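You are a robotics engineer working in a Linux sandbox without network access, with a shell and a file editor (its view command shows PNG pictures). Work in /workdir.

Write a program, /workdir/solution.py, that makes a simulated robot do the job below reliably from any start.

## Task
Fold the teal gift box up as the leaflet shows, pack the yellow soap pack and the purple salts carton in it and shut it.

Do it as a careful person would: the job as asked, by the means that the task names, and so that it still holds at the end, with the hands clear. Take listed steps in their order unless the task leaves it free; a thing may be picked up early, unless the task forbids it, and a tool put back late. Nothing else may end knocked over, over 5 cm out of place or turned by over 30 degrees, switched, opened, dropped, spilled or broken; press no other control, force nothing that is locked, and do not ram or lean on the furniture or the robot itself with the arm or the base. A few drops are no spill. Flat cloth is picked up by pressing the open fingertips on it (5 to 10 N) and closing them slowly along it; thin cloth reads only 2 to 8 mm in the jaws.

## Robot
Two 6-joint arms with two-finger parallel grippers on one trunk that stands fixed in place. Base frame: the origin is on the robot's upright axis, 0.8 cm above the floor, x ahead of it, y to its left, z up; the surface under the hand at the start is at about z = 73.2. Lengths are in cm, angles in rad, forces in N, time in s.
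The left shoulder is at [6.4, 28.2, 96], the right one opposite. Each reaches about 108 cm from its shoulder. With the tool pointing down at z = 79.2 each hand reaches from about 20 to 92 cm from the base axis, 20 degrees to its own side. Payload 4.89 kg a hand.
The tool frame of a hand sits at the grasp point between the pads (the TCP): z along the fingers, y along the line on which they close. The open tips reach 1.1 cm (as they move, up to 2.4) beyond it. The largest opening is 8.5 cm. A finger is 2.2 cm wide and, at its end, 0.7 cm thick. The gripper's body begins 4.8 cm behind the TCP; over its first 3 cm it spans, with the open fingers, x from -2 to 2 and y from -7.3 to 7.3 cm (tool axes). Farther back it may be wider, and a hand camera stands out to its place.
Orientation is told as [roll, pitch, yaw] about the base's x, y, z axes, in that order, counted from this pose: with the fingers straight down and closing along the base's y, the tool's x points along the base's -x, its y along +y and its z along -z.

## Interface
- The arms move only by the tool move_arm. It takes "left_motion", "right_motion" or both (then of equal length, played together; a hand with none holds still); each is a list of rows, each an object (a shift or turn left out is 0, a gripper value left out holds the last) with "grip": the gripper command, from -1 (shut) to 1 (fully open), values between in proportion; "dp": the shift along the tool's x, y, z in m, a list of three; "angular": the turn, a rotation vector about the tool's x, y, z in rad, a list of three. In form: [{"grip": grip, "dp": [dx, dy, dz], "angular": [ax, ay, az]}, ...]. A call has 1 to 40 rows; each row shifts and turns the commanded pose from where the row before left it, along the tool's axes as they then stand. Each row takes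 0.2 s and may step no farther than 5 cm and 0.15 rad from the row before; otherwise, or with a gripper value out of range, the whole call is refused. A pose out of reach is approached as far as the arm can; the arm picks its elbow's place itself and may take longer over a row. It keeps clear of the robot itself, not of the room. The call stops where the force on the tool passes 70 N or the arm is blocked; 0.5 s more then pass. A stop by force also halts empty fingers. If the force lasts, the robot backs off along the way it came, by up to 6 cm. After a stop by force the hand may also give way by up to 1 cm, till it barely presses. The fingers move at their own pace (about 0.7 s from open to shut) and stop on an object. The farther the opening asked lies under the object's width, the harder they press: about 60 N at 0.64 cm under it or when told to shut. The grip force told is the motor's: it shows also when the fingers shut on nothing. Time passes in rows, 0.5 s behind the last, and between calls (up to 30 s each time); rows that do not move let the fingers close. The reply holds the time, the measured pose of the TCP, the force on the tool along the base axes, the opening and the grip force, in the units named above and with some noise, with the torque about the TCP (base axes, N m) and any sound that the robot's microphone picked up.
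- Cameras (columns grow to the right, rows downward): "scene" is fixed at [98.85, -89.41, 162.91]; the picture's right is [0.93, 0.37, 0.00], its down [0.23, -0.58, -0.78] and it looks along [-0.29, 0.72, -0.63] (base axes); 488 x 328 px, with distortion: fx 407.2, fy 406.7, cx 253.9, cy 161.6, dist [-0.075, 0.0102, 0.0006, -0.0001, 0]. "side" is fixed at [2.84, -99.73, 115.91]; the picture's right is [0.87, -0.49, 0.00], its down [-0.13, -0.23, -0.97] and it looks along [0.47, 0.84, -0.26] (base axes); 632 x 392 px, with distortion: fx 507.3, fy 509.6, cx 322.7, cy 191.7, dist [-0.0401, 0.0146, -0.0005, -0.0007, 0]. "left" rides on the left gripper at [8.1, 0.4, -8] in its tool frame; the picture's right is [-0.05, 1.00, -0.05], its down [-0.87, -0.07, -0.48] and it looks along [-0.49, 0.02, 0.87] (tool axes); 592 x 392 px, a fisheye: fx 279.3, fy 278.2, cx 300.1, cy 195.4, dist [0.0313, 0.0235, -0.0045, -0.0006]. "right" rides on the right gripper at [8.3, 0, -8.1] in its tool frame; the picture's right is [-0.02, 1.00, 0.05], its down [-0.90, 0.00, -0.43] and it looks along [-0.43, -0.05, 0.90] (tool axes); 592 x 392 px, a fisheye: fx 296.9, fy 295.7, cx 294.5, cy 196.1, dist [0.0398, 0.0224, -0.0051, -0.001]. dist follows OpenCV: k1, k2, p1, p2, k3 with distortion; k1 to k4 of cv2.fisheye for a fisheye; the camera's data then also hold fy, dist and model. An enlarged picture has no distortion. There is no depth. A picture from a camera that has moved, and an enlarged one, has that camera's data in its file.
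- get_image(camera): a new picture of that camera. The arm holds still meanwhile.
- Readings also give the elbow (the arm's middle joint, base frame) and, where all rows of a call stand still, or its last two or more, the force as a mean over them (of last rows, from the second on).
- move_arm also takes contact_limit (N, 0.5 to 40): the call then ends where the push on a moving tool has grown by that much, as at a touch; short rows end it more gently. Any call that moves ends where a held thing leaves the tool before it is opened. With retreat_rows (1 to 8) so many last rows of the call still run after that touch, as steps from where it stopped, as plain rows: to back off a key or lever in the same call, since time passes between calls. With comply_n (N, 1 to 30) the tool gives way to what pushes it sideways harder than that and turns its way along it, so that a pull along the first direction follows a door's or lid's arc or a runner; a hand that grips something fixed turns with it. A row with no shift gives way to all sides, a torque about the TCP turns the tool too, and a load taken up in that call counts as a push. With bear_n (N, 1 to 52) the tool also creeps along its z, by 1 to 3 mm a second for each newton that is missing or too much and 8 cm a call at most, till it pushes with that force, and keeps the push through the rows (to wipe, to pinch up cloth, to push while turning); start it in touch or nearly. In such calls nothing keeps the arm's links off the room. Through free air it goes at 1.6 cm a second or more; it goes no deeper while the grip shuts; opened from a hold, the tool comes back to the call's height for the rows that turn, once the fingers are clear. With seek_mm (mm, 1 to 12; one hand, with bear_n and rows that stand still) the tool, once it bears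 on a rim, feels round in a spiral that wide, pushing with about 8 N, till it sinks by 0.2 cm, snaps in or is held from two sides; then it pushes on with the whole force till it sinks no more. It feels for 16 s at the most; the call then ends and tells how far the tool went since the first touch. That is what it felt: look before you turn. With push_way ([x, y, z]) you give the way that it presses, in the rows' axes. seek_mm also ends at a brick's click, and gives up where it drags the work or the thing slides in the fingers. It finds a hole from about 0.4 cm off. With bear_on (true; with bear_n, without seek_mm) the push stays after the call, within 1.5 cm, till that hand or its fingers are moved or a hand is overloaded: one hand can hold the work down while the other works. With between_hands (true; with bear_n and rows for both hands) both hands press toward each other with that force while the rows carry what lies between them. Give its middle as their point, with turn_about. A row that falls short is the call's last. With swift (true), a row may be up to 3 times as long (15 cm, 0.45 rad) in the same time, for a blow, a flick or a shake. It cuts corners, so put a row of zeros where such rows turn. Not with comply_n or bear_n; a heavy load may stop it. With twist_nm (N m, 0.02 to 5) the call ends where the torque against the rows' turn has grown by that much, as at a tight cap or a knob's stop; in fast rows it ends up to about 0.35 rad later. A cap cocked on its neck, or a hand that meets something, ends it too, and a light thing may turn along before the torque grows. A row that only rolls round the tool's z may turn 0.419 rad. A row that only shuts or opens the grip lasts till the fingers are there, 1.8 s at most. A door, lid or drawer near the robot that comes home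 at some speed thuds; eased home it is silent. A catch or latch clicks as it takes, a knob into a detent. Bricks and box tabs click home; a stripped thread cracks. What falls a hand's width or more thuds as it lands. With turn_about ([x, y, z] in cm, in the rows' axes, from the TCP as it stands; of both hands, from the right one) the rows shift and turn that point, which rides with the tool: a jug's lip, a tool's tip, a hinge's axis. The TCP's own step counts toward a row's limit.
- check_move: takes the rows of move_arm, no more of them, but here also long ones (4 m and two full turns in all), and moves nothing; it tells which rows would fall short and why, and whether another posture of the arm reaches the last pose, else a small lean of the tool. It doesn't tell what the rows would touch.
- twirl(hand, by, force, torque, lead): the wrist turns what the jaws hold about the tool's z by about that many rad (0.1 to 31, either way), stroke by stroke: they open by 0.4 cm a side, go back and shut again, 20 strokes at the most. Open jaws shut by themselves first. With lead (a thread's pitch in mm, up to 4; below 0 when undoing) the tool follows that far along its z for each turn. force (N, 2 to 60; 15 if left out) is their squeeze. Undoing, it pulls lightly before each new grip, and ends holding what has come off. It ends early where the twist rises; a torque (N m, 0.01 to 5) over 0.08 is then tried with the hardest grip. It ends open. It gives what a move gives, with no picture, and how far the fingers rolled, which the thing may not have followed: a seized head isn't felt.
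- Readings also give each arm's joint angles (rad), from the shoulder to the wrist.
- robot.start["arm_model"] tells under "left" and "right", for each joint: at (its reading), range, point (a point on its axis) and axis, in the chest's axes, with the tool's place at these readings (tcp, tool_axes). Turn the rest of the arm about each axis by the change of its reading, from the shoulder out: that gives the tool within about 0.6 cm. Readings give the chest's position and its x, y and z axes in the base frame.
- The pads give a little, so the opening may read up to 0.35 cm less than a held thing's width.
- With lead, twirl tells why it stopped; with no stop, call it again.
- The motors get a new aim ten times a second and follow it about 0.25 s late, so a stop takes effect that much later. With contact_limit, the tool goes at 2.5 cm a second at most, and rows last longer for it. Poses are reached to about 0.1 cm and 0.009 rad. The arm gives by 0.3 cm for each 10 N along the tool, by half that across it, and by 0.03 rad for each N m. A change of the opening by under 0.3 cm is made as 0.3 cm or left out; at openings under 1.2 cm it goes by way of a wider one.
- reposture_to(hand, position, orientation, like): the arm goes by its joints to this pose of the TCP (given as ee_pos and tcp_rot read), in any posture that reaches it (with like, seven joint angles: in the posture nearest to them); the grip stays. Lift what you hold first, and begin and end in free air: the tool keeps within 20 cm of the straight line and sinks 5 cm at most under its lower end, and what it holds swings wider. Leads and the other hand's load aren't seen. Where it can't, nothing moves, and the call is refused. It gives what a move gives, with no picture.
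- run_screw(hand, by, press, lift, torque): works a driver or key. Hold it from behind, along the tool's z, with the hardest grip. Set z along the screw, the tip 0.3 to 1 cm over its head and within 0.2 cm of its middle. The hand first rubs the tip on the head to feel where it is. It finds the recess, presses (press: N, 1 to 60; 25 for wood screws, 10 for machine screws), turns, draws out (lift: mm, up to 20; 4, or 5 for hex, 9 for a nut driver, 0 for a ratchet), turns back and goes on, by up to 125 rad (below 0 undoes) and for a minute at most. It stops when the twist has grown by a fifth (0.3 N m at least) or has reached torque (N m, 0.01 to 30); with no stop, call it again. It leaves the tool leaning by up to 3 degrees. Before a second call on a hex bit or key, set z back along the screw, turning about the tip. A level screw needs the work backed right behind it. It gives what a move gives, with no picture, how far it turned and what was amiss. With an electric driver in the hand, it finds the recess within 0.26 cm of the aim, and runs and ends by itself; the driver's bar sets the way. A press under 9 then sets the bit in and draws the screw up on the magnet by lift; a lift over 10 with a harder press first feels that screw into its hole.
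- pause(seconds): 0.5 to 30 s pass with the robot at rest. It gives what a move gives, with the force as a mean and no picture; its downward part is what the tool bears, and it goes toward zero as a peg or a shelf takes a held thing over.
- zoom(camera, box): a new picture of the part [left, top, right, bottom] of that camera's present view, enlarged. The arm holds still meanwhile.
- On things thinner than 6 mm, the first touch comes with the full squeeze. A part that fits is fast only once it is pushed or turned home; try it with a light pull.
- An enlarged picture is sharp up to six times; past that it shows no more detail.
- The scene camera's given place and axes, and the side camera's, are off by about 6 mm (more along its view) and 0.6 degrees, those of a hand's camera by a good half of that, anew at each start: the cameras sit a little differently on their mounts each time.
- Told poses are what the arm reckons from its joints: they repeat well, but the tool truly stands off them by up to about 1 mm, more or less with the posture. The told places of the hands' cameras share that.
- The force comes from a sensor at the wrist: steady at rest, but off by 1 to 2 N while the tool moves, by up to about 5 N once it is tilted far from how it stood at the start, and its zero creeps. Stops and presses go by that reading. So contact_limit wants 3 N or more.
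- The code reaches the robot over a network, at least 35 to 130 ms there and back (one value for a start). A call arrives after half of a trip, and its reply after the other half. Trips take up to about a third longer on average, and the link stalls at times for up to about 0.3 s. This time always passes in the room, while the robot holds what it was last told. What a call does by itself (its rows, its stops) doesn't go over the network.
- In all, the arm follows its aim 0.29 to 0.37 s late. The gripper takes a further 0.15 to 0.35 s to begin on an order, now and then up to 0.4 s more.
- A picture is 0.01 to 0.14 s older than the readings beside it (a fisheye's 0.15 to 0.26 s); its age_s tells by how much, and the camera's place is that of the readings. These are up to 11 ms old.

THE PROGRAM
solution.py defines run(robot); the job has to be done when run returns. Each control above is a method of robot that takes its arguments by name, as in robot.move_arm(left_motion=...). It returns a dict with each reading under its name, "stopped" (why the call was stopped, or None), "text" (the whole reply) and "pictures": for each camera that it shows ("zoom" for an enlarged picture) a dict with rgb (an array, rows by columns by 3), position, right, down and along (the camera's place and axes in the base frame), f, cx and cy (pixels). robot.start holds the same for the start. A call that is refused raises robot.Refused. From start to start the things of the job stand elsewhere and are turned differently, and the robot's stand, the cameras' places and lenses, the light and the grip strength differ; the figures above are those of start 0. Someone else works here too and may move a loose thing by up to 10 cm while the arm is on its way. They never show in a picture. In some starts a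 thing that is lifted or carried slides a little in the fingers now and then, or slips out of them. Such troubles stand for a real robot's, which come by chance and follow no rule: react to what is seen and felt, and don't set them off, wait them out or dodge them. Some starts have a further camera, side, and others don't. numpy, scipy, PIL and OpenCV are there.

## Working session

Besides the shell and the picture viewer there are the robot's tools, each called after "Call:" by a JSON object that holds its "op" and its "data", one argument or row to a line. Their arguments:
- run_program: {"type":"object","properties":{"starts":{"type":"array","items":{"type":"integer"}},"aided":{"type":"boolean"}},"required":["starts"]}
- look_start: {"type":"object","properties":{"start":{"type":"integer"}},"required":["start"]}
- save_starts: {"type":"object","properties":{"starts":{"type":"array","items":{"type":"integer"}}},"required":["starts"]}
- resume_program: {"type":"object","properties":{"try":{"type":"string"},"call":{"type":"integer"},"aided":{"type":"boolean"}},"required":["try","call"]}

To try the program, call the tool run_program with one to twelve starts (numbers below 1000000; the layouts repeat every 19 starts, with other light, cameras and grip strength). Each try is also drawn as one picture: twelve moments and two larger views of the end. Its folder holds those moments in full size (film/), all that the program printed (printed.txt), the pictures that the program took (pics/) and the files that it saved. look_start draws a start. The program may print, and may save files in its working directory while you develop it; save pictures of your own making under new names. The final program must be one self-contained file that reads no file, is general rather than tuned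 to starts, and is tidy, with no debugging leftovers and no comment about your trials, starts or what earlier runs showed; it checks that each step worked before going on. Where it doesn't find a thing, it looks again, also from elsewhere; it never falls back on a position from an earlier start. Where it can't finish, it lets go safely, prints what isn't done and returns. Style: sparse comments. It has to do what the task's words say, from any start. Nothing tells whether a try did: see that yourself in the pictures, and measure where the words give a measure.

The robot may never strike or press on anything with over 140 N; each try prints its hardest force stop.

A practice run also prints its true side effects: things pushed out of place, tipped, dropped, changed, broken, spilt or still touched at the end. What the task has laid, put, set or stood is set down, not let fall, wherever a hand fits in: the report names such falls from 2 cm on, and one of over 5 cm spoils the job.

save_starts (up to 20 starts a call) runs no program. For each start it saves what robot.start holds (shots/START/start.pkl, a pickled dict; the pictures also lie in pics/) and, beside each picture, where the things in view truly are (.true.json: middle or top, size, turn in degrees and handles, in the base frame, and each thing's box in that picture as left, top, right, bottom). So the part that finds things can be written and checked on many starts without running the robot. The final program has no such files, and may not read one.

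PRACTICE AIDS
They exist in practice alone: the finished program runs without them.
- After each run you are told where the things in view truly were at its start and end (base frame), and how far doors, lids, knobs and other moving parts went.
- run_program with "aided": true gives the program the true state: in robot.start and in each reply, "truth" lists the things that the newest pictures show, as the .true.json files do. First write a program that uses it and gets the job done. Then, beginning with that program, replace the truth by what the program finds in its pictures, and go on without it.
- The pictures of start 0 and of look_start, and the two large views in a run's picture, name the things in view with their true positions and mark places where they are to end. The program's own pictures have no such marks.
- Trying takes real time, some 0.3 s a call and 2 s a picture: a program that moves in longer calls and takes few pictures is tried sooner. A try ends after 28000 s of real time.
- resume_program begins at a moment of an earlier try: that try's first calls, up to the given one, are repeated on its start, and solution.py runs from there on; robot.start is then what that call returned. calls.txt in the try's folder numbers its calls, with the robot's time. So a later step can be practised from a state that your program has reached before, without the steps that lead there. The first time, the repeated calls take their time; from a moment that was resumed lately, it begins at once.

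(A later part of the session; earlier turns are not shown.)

```bash
cd /workdir && ls && wc -l src/*.py && cat mk.sh
```

```text
e1.py
ed.py
flt.sh
le.py
lg.sh
lib0.py
loc.py
loc2.py
lsim.py
m.py
mk.sh
mont.py
old
pics
rs.py
runs
shots
solution.py
src
start0
t.py
t2.py
t3.py
vis.py
vt.py
zm.py
   201 src/a_core.py
    91 src/b_box.py
    95 src/b_item.py
   155 src/b_see.py
   287 src/c_fold.py
   110 src/d_pack.py
    56 src/e_plan.py
   346 src/f_job.py
   248 src/old_c_fold_handover.py
    13 src/t1.py
     1 src/t2.py
    20 src/t_res.py
    24 src/t_survey.py
    12 src/t_tuck.py
    62 src/th.py
    67 src/x_truth.py
  1788 total
#!/bin/bash
# mk.sh [final | devfile]
cd /workdir/src; P="a_core.py b_box.py b_see.py b_item.py e_plan.py c_fold.py d_pack.py f_job.py"
if [ "$1" = final ]; then cat $P > ../solution.py; else cat $P x_truth.py ${1:+$1.py} > ../solution.py; fi
```

```bash
cd /workdir && cat src/a_core.py src/b_item.py
```

```text
"""Fold the teal gift box as the leaflet shows, pack the soap and the salts in it and shut it.

Lengths are in cm and angles in degrees. The box frame has its origin on the table under the middle
of the box's floor, u across the box (away from the robot), v toward the lid and z up.
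"""
import itertools
import re

import cv2
import numpy as np
from scipy import ndimage
from scipy.optimize import least_squares, minimize
from scipy.spatial.transform import Rotation

HANDS = ('left', 'right')
OTHER = {'left': 'right', 'right': 'left'}
OUTWARD = {'left': 1, 'right': -1}
DOWN = np.diag([-1.0, 1.0, -1.0])
UP = np.array([0.0, 0.0, 1.0])
MAX_OPENING = 8.5
PAD_HALF = 1.1
ARM_BASE = (6, 42)
CARD = 0.3


class Failed(Exception):
    pass


def vec(*values):
    return np.array(values, float)


def sin(a):
    return np.sin(np.radians(a))


def cos(a):
    return np.cos(np.radians(a))


def heading(a):
    return vec(cos(a), sin(a), 0)


def bearing(v):
    return np.degrees(np.arctan2(v[1], v[0]))


def wrap(a, period=360):
    return (a + period / 2) % period - period / 2


def turn(axis, a):
    return cv2.Rodrigues(np.radians(a) * np.asarray(axis, float))[0]


def tool(camera, lean=0, toward=None):
    """Fingers down with the camera on the side `camera`, then the wrist leant over toward `toward`."""
    toward = camera if toward is None else toward
    return turn(heading(toward + 90), lean) @ turn(UP, camera - 180) @ DOWN


def tip_reach(opening):
    """How far the fingertips stand beyond the TCP; they swing on links."""
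    return np.sqrt(5.75 ** 2 - (opening / 2 - 0.57) ** 2) - 3.28


TIP = tip_reach(0)
# A hand as balls in its tool frame: x, y, z and radius.
HAND_BALLS = np.array([(0, 0, 0.5, 2), (0, 2, -3, 2.7), (0, -2, -3, 2.7), (0, 4, -7, 3), (0, -4, -7, 3), (-4, 0, -10, 2.5),
                       (8.5, 0, -10, 3), (0, 0, -13, 4.5), (0, 0, -20, 4.5), (0, 0, -30, 7)])


class Arms:
    """Turns paths of absolute poses into rows, and keeps track of the commanded poses."""

    def __init__(self, robot):
        self.robot = robot
        self.reply = robot.start
        self.aim = {h: self.pose(h) for h in HANDS}
        self.trouble, self.clicked = '', False

    def note(self, reply):
        self.reply = reply
        self.clicked |= 'click' in reply['text']

    def pose(self, hand):
        rot = Rotation.from_euler('xyz', self.reply[hand + '_tcp_rot']).as_matrix()
        return np.array(self.reply[hand + '_ee_pos'], float), rot @ DOWN

    def force(self, hand):
        return np.array(self.reply.get(hand + '_mean force', self.reply[hand + '_force']), float)

    def opening(self, hand):
        return self.reply[hand + '_grip_width']

    def wait(self, seconds):
        self.note(self.robot.pause(seconds=seconds))

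    def settle(self):
        """Lets the free hands come to rest, and corrects the small drift of the tracked poses."""
        self.wait(0.5)
        for hand, (p0, r0) in self.aim.items():
            p1, r1 = self.pose(hand)
            self.aim[hand] = (p0 + p1) / 2, self.halfway(hand, r0, r1)

    @staticmethod
    def split(hand, rot):
        """A rotation as the tool's lean and its yaw, the yaw counted within the wrist's range."""
        axis = np.cross(-UP, rot[:, 2])
        size = np.linalg.norm(axis)
        lean = axis / max(size, 1e-9) * np.degrees(np.arctan2(size, -rot[2, 2]))
        middle = -26 if hand == 'left' else 26
        return lean, middle + wrap(bearing(turn(lean, 1).T @ -rot[:, 0]) - middle)

    def blend(self, hand, r0, r1, parts):
        (lean0, yaw0), (lean1, yaw1) = self.split(hand, r0), self.split(hand, r1)
        return [turn(lean0 + (lean1 - lean0) * f, 1) @ turn(UP, yaw0 + (yaw1 - yaw0) * f) @ DOWN for f in parts]

    def halfway(self, hand, r0, r1):
        return self.blend(hand, r0, r1, [0.5])[0]

    def within_roll(self, hand, p, rot):
        """The pose, turned back about the tool's z by as much as it is beyond the end of the last joint."""
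        arm = (p - 24 * rot[:, 2])[:2] - vec(1, OUTWARD[hand]) * ARM_BASE
        roll = self.split(hand, rot)[1] - bearing(arm) - OUTWARD[hand] * np.degrees(np.arcsin(min(1, 13.4 / np.linalg.norm(arm))))
        return p, rot @ turn(UP, roll - np.clip(roll, -174, 174))

    def sample(self, hand, path, step, swing):
        poses = []
        p0, r0 = self.aim[hand]
        for p1, r1, *own_step in path:
            p1, r1 = self.within_roll(hand, p1, r1)
            angle = np.degrees(Rotation.from_matrix(r0.T @ r1).magnitude())
            n = int(np.ceil(max(1, np.linalg.norm(p1 - p0) / (own_step or [step])[0], angle / swing) - 0.01))
            while True:
                parts = np.linspace(0, 1, n + 1)
                rots = self.blend(hand, r0, r1, parts)
                if min(np.trace(a.T @ b) for a, b in zip(rots, rots[1:])) >= 1 + 2 * cos(swing + 0.05):
                    break
                n += 1
            poses += [(p0 + (p1 - p0) * f, r) for f, r in zip(parts[1:], rots[1:])]
            p0, r0 = p1, r1
        return poses

    def gap(self, tracks):
        """The least distance between the hands while they follow these tracks."""
        count, balls = max(map(len, tracks.values())), []
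        for hand in HANDS:
            track = tracks.get(hand, [self.aim[hand]])
            balls.append(np.array([p + HAND_BALLS[:, :3] @ rot.T for p, rot in track + track[-1:] * (count - len(track))]))
        radii = HAND_BALLS[:, 3]
        return (np.linalg.norm(balls[0][:, :, None] - balls[1][:, None], axis=-1) - radii - radii[:, None]).min()

    def play(self, paths, openings=None, step=4.0, swift=False, loaded=False, **options):
        """Runs one path a hand, with one opening or one a row. Returns False where the robot stopped short.

        Card that slides through the jaws is taken for a lost load, so without a load such a stop is passed over.
        """
        tracks = {h: self.sample(h, path, step, 17 if swift else 8.4) for h, path in paths.items()}
        count = max(map(len, tracks.values()))
        tracks = {h: track + track[-1:] * (count - len(track)) for h, track in tracks.items()}
        openings = {h: np.atleast_1d(opening) for h, opening in (openings or {}).items() if opening is not None}
        motions = {}
        for hand, track in tracks.items():
            rows = [{'dp': np.round(r0.T @ (p1 - p0) / 100, 7).tolist(),
                     'angular': np.round(Rotation.from_matrix(r0.T @ r1).as_rotvec(), 7).tolist()}
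                    for (p0, r0), (p1, r1) in zip([self.aim[hand]] + track, track[:40])]
            for row, opening in zip(rows, openings.get(hand, ())):
                row['grip'] = float(np.clip(2 * opening / MAX_OPENING - 1, -1, 1))
            motions[hand + '_motion'] = rows
        self.note(self.robot.move_arm(**motions, **options, **({'swift': True} if swift else {})))
        self.trouble = self.reply['stopped'] or ('out of reach' if 'out of reach' in self.reply['text'] else '')
        if self.trouble:
            rest = {hand: [aim] for hand, aim in self.aim.items()}
            self.aim.update({hand: self.pose(hand) for hand in (HANDS if self.reply['stopped'] else tracks)})
            slip = re.search(r'row (\d+).*left the tool', self.trouble)
            if loaded or not slip:
                return False
            done = int(slip.group(1)) - 1
        else:
            rest, done = {}, min(count, 40)
            self.aim.update({hand: track[done - 1] for hand, track in tracks.items()})
        rest.update({hand: track[done:] for hand, track in tracks.items()})
        openings = {hand: opening[min(done, len(opening) - 1):] for hand, opening in openings.items()}
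        return done == count or self.play(rest, openings, max(step, 3), swift, loaded, **options)

    def move(self, hand, path, opening=None, **options):
        return self.play({hand: path}, {hand: opening}, **options)

    def shifted(self, hand, by):
        return self.aim[hand][0] + by, self.aim[hand][1]

    def shift(self, hand, by, **options):
        return self.move(hand, [self.shifted(hand, by)], **options)

    def set_opening(self, hand, opening):
        return self.move(hand, [self.aim[hand]], opening)




SOAP, SALTS = 'soap pack', 'salts carton'
SIZES = {SOAP: vec(8.5, 5.4), SALTS: vec(10, 5)}
PACK_HEIGHT = 1.9
LABEL_SHARE = vec(0.8, 0.61)
SQUARE = np.array([(1, 1), (-1, 1), (-1, -1), (1, -1)], float)
SIDES = np.array([(s, t) if across else (t, s) for across in (0, 1) for s in (1, -1) for t in np.linspace(-0.75, 0.75, 13)])


def spread(points, place, yaw):
    """Points given along and across the heading `yaw`, as points of the base frame around `place`."""
    return place + points @ np.array([heading(yaw), heading(yaw + 90)])


class Pack:
    def __init__(self, name, top, yaw, size):
        self.name, self.top, self.yaw, self.size = name, top, yaw, size

    def outline(self, margin=0.0):
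        return spread(SQUARE * (self.size / 2 + margin), self.top, self.yaw)


def read_label(view, top, yaw):
    """Fits a white label in a coloured border near this pose. Returns how clear it is, and the pack."""
    def ring(values, share, gap):
        points = SIDES * share * SIZES[name] * values[3] / 2 + np.trunc(SIDES) * gap
        return view.project(spread(points, vec(*values[:2], top[2]), values[2]))

    def colours(pixels):
        return np.array([lookup(channel, pixels) for channel in channels])

    def steps(values, gap):
        edges = zip((LABEL_SHARE, 1), channels[:0:-1] if name == SOAP else channels[1:])
        return np.array([lookup(c, ring(values, share, -gap)) - lookup(c, ring(values, share, gap)) for share, c in edges])

    def misfit(values, gap):
        both = np.tanh(2 * steps(values, gap))
        return 9 * max(0, abs(values[3] - 1) - 0.12) - both.min(0).mean() - both.mean()

    channels, values, name = np.log(view.rgb.transpose(2, 0, 1)).copy(), vec(*top[:2], yaw, 1), SALTS
    red, green, blue = colours(np.vstack([ring(values, share, 0) for share in (0.7, 0.8, 0.9, 1)]))
    if np.mean((blue - green > 0.12) & (red - green > -0.2)) < 0.2:
        name = SOAP
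    for gap in (0.5, 0.2):
        simplex = np.vstack([values, values + gap * np.diag([1, 1, 12, -0.1])])
        values = minimize(misfit, values, (gap,), 'Nelder-Mead', options={'initial_simplex': simplex, 'xatol': 0.01}).x
    red, green, blue = np.median(colours(ring(values, LABEL_SHARE, 0.5)) - colours(ring(values, LABEL_SHARE, -0.4)), 1)
    fits = name == SALTS or (blue - green < -0.08 and -0.4 < green < 0.05 and abs(red - green - 0.06) < 0.14)
    sides = np.median(steps(values, 0.45).reshape(2, 4, -1), 2).clip(None, 0.6)
    return fits * np.sort(sides, None)[:3].mean(), Pack(name, vec(*values[:2], top[2]), values[2], SIZES[name] * values[3])


def find_packs(views, z):
    """The packs whose tops lie near the height z, each as the nearest camera that shows it well sees it."""
    def kernel(half, yaw):
        return filled((27, 27), [spread(SQUARE * half, 0, yaw)[:, 1::-1] / CELL + 13])

    found, yaws = {}, range(0, 180, 15)
    for view in views:
        chart = lookup(np.log(view.rgb.min(2)), view.project(GRID + UP * z)).astype(np.float32)
        chart = cv2.morphologyEx(chart, cv2.MORPH_CLOSE, disc(2))
        scores = np.array([cv2.erode(chart, kernel((2.2, 0.4), yaw))
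                           - cv2.dilate(chart, kernel((5.2, 2.9), yaw) - kernel((4.6, 2.3), yaw)) for yaw in yaws])
        best = cv2.GaussianBlur(scores.max(0), (0, 0), 0.7)
        for _ in range(4):
            row, column = np.unravel_index(best.argmax(), best.shape)
            if best[row, column] < 0.03:
                break
            cv2.circle(best, (int(column), int(row)), 7, 0, -1)
            contrast, pack = read_label(view, GRID[row, column] + UP * z, yaws[scores[:, row, column].argmax()])
            merit = contrast / np.linalg.norm(view.eye - pack.top)
            if contrast > 0.1 and merit > found.get(pack.name, (0,))[0]:
                found[pack.name] = merit, pack
    return {name: pack for name, (_, pack) in found.items()}


def bare_table(box, packs, views):
    """A map of where the table's top shows or only the job's own things lie on it."""
    own = filled(GRID.shape, [cells(face) for face in box.faces(box.origin + UP * 50)])
    around = cv2.dilate(own, disc(16)) > cv2.dilate(own, disc(4))
    bare = cv2.dilate(own, disc(1)) | filled(GRID.shape, [cells(pack.outline(1.5)) for pack in packs])
    for view in views:
        pixels = view.project(GRID + UP * box.origin[2]).astype(np.float32)
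        colour = np.log(cv2.GaussianBlur(cv2.remap(view.rgb, pixels, None, cv2.INTER_LINEAR), (0, 0), 1) + 1)
        sample = around & (lookup(view.vote, pixels) < -0.9)
        if sample.sum() > 200:
            red, green, blue = (colour - np.median(colour[sample], 0)).transpose(2, 0, 1)
            alike = (np.abs(red - green) < 0.06) & (np.abs(green - blue) < 0.12) & (np.abs(green + 0.08) < 0.4)
            bare |= cv2.morphologyEx(alike.astype(np.uint8), cv2.MORPH_OPEN, disc(1))
    bare = cv2.morphologyEx(cv2.morphologyEx(bare, cv2.MORPH_CLOSE, disc(3)), cv2.MORPH_OPEN, disc(10))
    regions = cv2.connectedComponents(bare)[1]
    bare = regions == np.bincount(regions[own > 0]).argmax()
    _, regions, stats, _ = cv2.connectedComponentsWithStats((~bare).astype(np.uint8))
    return bare | (stats[regions, cv2.CC_STAT_AREA] < 24)
```

```bash
cd /workdir && cat src/b_box.py src/b_see.py src/e_plan.py
```

```text
HALF_U, HALF_V, WALL = 7.15, 7.65, 5.32
EAR_V = 7.33
TOP_STRIP, INNER = 0.68, 5.15
LID, LID_HALF, WING, FLAP = 14.3, 6.71, 4.54, 4.4
LID_START = HALF_V + WALL
MIDDLE_V = 6.3
PRESS_AT = 4.5
STRIDE = 2.0
PACK_FRONT = -5.3
FACE = -HALF_V - 0.05
LEADING = vec(-PAD_HALF, 0, TIP)
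HEEL = vec(PAD_HALF, 0, TIP)


def cut_blank():
    """Each panel's parent, a point of its crease, its heading out of the crease and its outline when flat."""
    def band(half, v0, v1, end_half=None):
        return np.array([(-half, v0), (half, v0), (end_half or half, v1), (-(end_half or half), v1)])
    side = np.array([(7.15, -7.33), (12.47, -7.33), (12.47, 7.33), (7.15, 7.33)])
    ear = np.array([(7.48, 7.33), (12.33, 7.33), (12.33, 11.3), (11.3, 13.3), (7.48, 13.3)])
    wing = np.array([(6.71, 13.55), (8.3, 14.1), (9.3, 15.2), (10.4, 16.8), (11.25, 18.5), (11.25, 24.8), (6.71, 26.55)])
    panels = {'floor': (None, vec(0, 0, 0), 0, band(7.15, -7.65, 7.65))}
    for name, parent, outline in (('front', 'floor', band(7.3, -7.65, -12.96)), ('strip', 'front', band(6.9, -12.96, -13.63)),
                                  ('inner', 'strip', band(6.9, -13.63, -18.8, 6.6)), ('back', 'floor', band(7.15, 7.65, 12.98)),
                                  ('lid', 'back', band(6.71, 12.98, 27.28)), ('flap', 'lid', band(6.2, 27.28, 31.68, 5.1))):
        panels[name] = (parent, vec(0, outline[0, 1], 0), 90 * np.sign(outline[0, 1]), outline)
    for su in (1, -1):
        panels['side', su] = ('floor', vec(su * HALF_U, 0, 0), 90 - 90 * su, side * (su, 1))
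        panels['wing', su] = ('lid', vec(su * LID_HALF, LID_START + 8, 0), 90 - 90 * su, wing * (su, 1))
        panels['tab', su] = ('inner', vec(0, -18.8, 0), -90, band(1.75, -18.7, -19.1) + (su * 3.95, 0))
        for sv in (1, -1):
            panels['ear', su, sv] = (('side', su), vec(0, sv * EAR_V, 0), 90 * sv, ear * (su, sv))
    return panels


PANELS = cut_blank()


def along_outline(corners, spacing=0.5):
    edges = zip(corners, np.roll(corners, -1, 0))
    return np.vstack([np.linspace(a, b, int(np.linalg.norm(b - a) / spacing) + 1, endpoint=False) for a, b in edges])


OUTLINES = {name: np.pad(along_outline(panel[3]), ((0, 0), (0, 1)), constant_values=CARD / 2) for name, panel in PANELS.items()}


class Box:
    """What is known of the box: where it lies and how far each crease is folded."""

    def __init__(self, origin, yaw):
        self.origin, self.yaw, self.mirror = np.array(origin, float), yaw, 1
        self.angles = dict.fromkeys(PANELS, 0.0)

    @property
    def axes(self):
        return np.column_stack([heading(self.yaw) * self.mirror, heading(self.yaw + 90), UP])

    @property
    def middle(self):
        return self.to_base(vec(0, MIDDLE_V, 0))

    def place(self, middle, yaw):
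        self.origin[:2], self.yaw = (middle - heading(yaw + 90) * MIDDLE_V)[:2], yaw

    def to_base(self, points):
        return self.origin + points @ self.axes.T

    def to_box(self, points):
        return (points - self.origin) @ self.axes

    def folds(self):
        """For each panel the turn and the shift that bring it from flat to where it stands."""
        folds = {None: (np.eye(3), np.zeros(3))}
        for name, (parent, hinge, out, _) in PANELS.items():
            rot, shift = folds[parent]
            if self.angles[name]:
                swing, pivot = turn(heading(out - 90), self.angles[name]), hinge + UP * CARD / 2
                rot, shift = rot @ swing, shift + rot @ (pivot - swing @ pivot)
            folds[name] = rot, shift
        return folds

    def faces(self, eye):
        """The outline of each panel's face that is turned toward `eye`, in the base frame."""
        folds, eye, axes, faces = self.folds(), self.to_box(eye), self.axes, []
        for name, outline in OUTLINES.items():
            rot, shift = folds[name]
            points = outline @ rot.T + shift
            faces.append(self.origin + (points + rot[:, 2] * CARD / 2 * np.tanh((eye - points[0]) @ rot[:, 2])) @ axes.T)
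        return faces


CELL = 0.5
GRID = np.stack(np.meshgrid(np.arange(10, 125, CELL), np.arange(-80, 80, CELL), [0.0], indexing='ij'), -1)[:, :, 0]


def cells(points):
    """Base-frame points as (column, row) of the table map."""
    return (points[..., 1::-1] - GRID[0, 0, 1::-1]) / CELL


def disc(radius):
    return cv2.getStructuringElement(cv2.MORPH_ELLIPSE, (2 * radius + 1, 2 * radius + 1))


def filled(shape, polygons):
    mask = np.zeros(shape[:2], np.uint8)
    for polygon in polygons:
        cv2.fillPoly(mask, [np.round(polygon * 16).astype(np.int32)], 1, shift=4)
    return mask


def depth_in(mask):
    return cv2.distanceTransform(mask.astype(np.uint8), cv2.DIST_L2, 5)


def lookup(image, pixels):
    return ndimage.map_coordinates(image, [pixels[..., 1], pixels[..., 0]], order=1, output=float)


class View:
    """A picture with its camera. `mount` is how that camera is shifted and turned on its bracket."""

    def __init__(self, picture, mount):
        self.picture, self.mount = picture, mount
        self.told_axes = np.array([picture['right'], picture['down'], picture['along']], float)
        self.rgb = cv2.GaussianBlur(np.asarray(picture['rgb'], np.float32), (0, 0), 0.7) + 4
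        red, green, blue = self.rgb.transpose(2, 0, 1)
        self.tealness = np.clip((np.minimum(green, 1.15 * blue) - red) / np.maximum(green, blue), -0.1, 0.6)
        teal = (self.tealness > 0.24) & (green > 22) & (blue < 1.3 * green + 6)
        wood = (red - blue > 0.09 * red) & (red > 45)
        neutral = cv2.morphologyEx((~teal & ~wood).astype(np.uint8), cv2.MORPH_OPEN, disc(3))
        neutral[[0, -1]] = neutral[:, [0, -1]] = 1
        self.known = (cv2.dilate(neutral, disc(2)) == 0).astype(np.float32)
        self.vote = np.where(teal, 1, -1) * self.known
        self.outside = cv2.GaussianBlur(np.maximum(depth_in(self.vote < 0) - 0.5, 0)
                                        - np.maximum(depth_in(self.vote > 0) - 0.5, 0), (0, 0), 0.8)

    @property
    def eye(self):
        return self.picture['position'] + self.mount[:3] @ self.told_axes

    def project(self, points):
        picture = self.picture
        x, y, z = np.moveaxis((points - self.eye) @ (turn(self.mount[3:], 1) @ self.told_axes).T, -1, 0)
        k = picture.get('dist', [0] * 5)
        if picture.get('model') == 'fisheye':
            r = np.hypot(x, y) + 1e-9
            t = np.minimum(np.arctan2(r, z), 1.6)
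            scale = t * np.polyval([*k[3::-1], 1], t * t) / r
            x, y = x * scale, y * scale
        else:
            z = np.maximum(z, np.hypot(x, y) / 1.5)
            x, y = x / z, y / z
            r2 = x * x + y * y
            scale = np.polyval([k[4], k[1], k[0], 1], r2)
            x, y = (x * scale + 2 * k[2] * x * y + k[3] * (r2 + 2 * x * x),
                    y * scale + k[2] * (r2 + 2 * y * y) + 2 * k[3] * x * y)
        return np.stack([picture['f'] * x + picture['cx'], picture.get('fy', picture['f']) * y + picture['cy']], -1)

    def rim_of(self, faces):
        """Which points of these outlines lie on the rim of their common silhouette, and in plain view."""
        pixels = [self.project(face) for face in faces]
        inside = depth_in(cv2.morphologyEx(filled(np.multiply(self.rgb.shape, 2), [2 * p for p in pixels]), cv2.MORPH_CLOSE, disc(5)))
        pixels = np.vstack(pixels)
        return (lookup(inside, 2 * pixels) < 2.2) & (lookup(self.known, pixels) > 0.9)


def search_box(box, views):
    """Puts the box where its footprint matches the teal in the pictures best."""
    votes = np.array([lookup(view.vote, view.project(GRID + UP * (box.origin[2] + CARD))) for view in views])
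    votes = (votes.sum(0) / np.maximum(np.abs(votes).sum(0), 1)).astype(np.float32)
    best, half = (-np.inf,), 76
    padded = np.pad(votes, half)
    for box.yaw in range(0, 360, 4):
        faces = box.faces(box.origin + UP * 50)
        footprint = filled((2 * half + 1,) * 2, [(face - box.origin)[:, 1::-1] / CELL + half for face in faces])
        pattern = 2.0 * footprint - cv2.dilate(footprint, disc(7))
        _, score, _, (column, row) = cv2.minMaxLoc(cv2.matchTemplate(padded, pattern.astype(np.float32), cv2.TM_CCORR))
        best = max(best, (score, box.yaw, row, column))
    box.yaw, box.origin[:2] = best[1], GRID[best[2], best[3], :2]


def fit_box(box, views, creases=(), mounts=(), height=False):
    """Lays the box's silhouette on the teal in the pictures. Returns the share of the seen rim that agrees."""
    start = np.r_[box.origin[:2], box.yaw, 0, box.origin[2:2 + height], [box.angles[c] for c in creases], np.ravel(mounts)]
    prior = np.r_[start[:len(start) - 6 * len(mounts)], np.zeros(6 * len(mounts))]
    doubt = np.r_[1.5, 1.5, 4, 0.6, [1.5] * height, [10] * len(creases), [0.3] * 6 * len(mounts)]

    def misses(values):
        box.origin[:2], box.yaw, blur = values[:2], values[2], values[3]
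        box.origin[2:2 + height] = values[4:4 + height]
        box.angles.update(zip(creases, values[4 + height:]))
        for mount, value in zip(mounts, values[4 + height + len(creases):].reshape(-1, 6)):
            mount[:] = value
        seen = [lookup(view.outside, view.project(np.vstack(box.faces(view.eye))[rim])) for view, rim in zip(views, rims)]
        return np.r_[np.concatenate(seen) - blur, (values - prior) / doubt]

    values = start
    for tolerance in (6, 2, 0.8):
        rims = [view.rim_of(box.faces(view.eye)) for view in views]
        values = least_squares(misses, values, bounds=(start - 3 * doubt, start + 3 * doubt), loss='cauchy', f_scale=tolerance,
                               x_scale=doubt, ftol=1e-4, max_nfev=30).x
        gaps = misses(values)[:-len(values)]
    return (np.abs(gaps) < 1.8).sum() / max(len(gaps), 60)


def search_folds(box, views, creases, choices):
    """Sets these creases to the angles at which the box's silhouette covers the teal best."""
    def merit(angles):
        box.angles.update(zip(creases, angles))
        shapes = (filled(view.rgb.shape, [view.project(face) for face in box.faces(view.eye)]) for view in views)
        return sum((shape * view.vote).sum() for shape, view in zip(shapes, views)) - 2 * np.abs(angles - expected).max()

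    expected = np.array([box.angles[crease] for crease in creases])
    box.angles.update(zip(creases, max([expected, *np.reshape(choices, (-1, len(creases)))], key=merit)))


def search_ear(box, views, ear):
    """An ear that is folded in shows by its brown top edge on the teal, one that stands out in the silhouette."""
    def line(angle):
        box.angles[ear] = angle
        rot, shift = box.folds()[ear]
        points = box.to_base(strips @ rot.T + shift)
        teal = np.array([lookup(view.tealness, view.project(points)) for view in views])
        flanks = np.maximum(teal[:, ::2] - teal[:, 1:2], 0)
        return flanks.min(1).mean() + 0.3 * flanks.mean()

    _, su, sv = ear
    strips = np.array([[(su * 12.33, sv * v, CARD / 2 + off) for v in np.linspace(8.3, 11.3, 16)] for off in (-0.45, 0, 0.45)])
    contrast, box.angles[ear] = max((line(angle), angle) for angle in range(11, 103))
    if contrast < 0.12:
        box.angles[ear] = -40
        search_folds(box, views, [ear], range(-50, 11, 10))


class Eyes:
    def __init__(self, arms):
        self.arms = arms
        self.mounts = {camera: np.zeros(6) for camera in HANDS + ('scene',)}
        self.first = [View(arms.robot.start['pictures'][camera], mount) for camera, mount in self.mounts.items()]

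    def take(self, *cameras):
        self.arms.settle()
        return [View(self.arms.robot.get_image(camera=camera)['pictures'][camera], self.mounts[camera]) for camera in cameras]


FINGER_ROOM = along_outline(np.array([(-15, -20), (-9, -31), (9, -31), (15, -20), (15, 20), (8, 32), (-8, 32), (-15, 20)]), 1.5)
HAND_ROOM = along_outline(np.array([(-25, -17), (-8, -38), (8, -38), (25, -17), (25, 21), (8, 44), (-8, 44), (-25, 21)]), 1.5)
BLANK = along_outline(cv2.convexHull(np.vstack([p[3] for p in PANELS.values()]).astype(np.float32))[:, 0] - vec(0, MIDDLE_V), 1.5)
ROBOT_FRONT = 21
WRIST_REACH = 90


class Table:
    """Chooses where on the table the box is folded, how it gets there and where the packs wait meanwhile."""

    def __init__(self, bare):
        unblocked = bare | ((np.cumsum(bare, 0) == 0) & (GRID[..., 0] > ROBOT_FRONT))
        self.support, self.room = (CELL * (depth_in(mask) - depth_in(~mask)) for mask in (bare, unblocked))

    @staticmethod
    def lack(chart, points, wanted):
        return max(0.0, wanted - lookup(chart, cells(points)).min())

    def work_place(self, yaw):
        def cost(middle):
            stretch = np.linalg.norm(middle + vec(22, 0, 0) - heading(yaw + 90) * (MIDDLE_V + ARM_BASE[1]) - vec(ARM_BASE[0], 0, 0))
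            return (3 * self.lack(self.support, spread(FINGER_ROOM, middle, yaw), 2)
                    + self.lack(self.room, spread(HAND_ROOM, middle, yaw), 3) + 10 * max(0, stretch - WRIST_REACH)
                    + 0.1 * abs(middle[0] - 58) + 0.03 * (middle[1] + 2 * cos(yaw)) ** 2)
        return min((vec(x, y, 0) for x in range(48, 70) for y in range(-10, 11)), key=cost)

    def route(self, box, goal, yaw):
        """Slides to a place with room to turn, turns there and slides on."""
        def by_way_of(via):
            stops = np.array([[*box.middle[:2], box.yaw], [*via, box.yaw], [*via, yaw], [*goal[:2], yaw]])
            legs = [np.linspace(a, b, int(np.linalg.norm((b - a) / (1.5, 1.5, 4))) + 2)[1:] for a, b in zip(stops, stops[1:])]
            return [(vec(x, y, 0), a) for x, y, a in np.vstack(legs)]

        def cost(route):
            outlines = [spread(BLANK, *pose) for pose in route]
            return sum(0.5 + self.lack(self.room, points, 3) ** 2 + 0.1 * self.lack(self.support, points, 0) for points in outlines)
        return min((by_way_of(goal[:2] + (x, y)) for x in range(-10, 15, 2) for y in range(-12, 13, 3)), key=cost)

    @staticmethod
    def swept(route):
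        """How far each place of the map is from where the blank and the fingers will be."""
        shapes = [spread(BLANK, *pose) for pose in route] + [spread(FINGER_ROOM, *route[-1])]
        shapes.append(spread(SQUARE * (17, 3) - (0, MIDDLE_V), *route[0]))
        return CELL * depth_in(filled(GRID.shape, [cells(shape) for shape in shapes]) == 0)

    def waiting_place(self, pack, other, swept):
        def distance(point):
            return np.linalg.norm((GRID - point)[..., :2], axis=-1)

        room = np.minimum(self.room, distance(other.top) - 6)
        lack = np.maximum.reduce([7 - swept, 7 - self.support, 9.5 - room, 36 - GRID[..., 0], distance(0) - 85]).clip(0)
        cost = 20 * lack + distance(pack.top)
        return GRID[min(zip(*np.unravel_index(np.argsort(cost, None)[:1500:5], cost.shape)),
                        key=lambda cell: cost[cell] + 20 * self.lack(room, np.linspace(pack.top, GRID[cell], 20), 7))]
```

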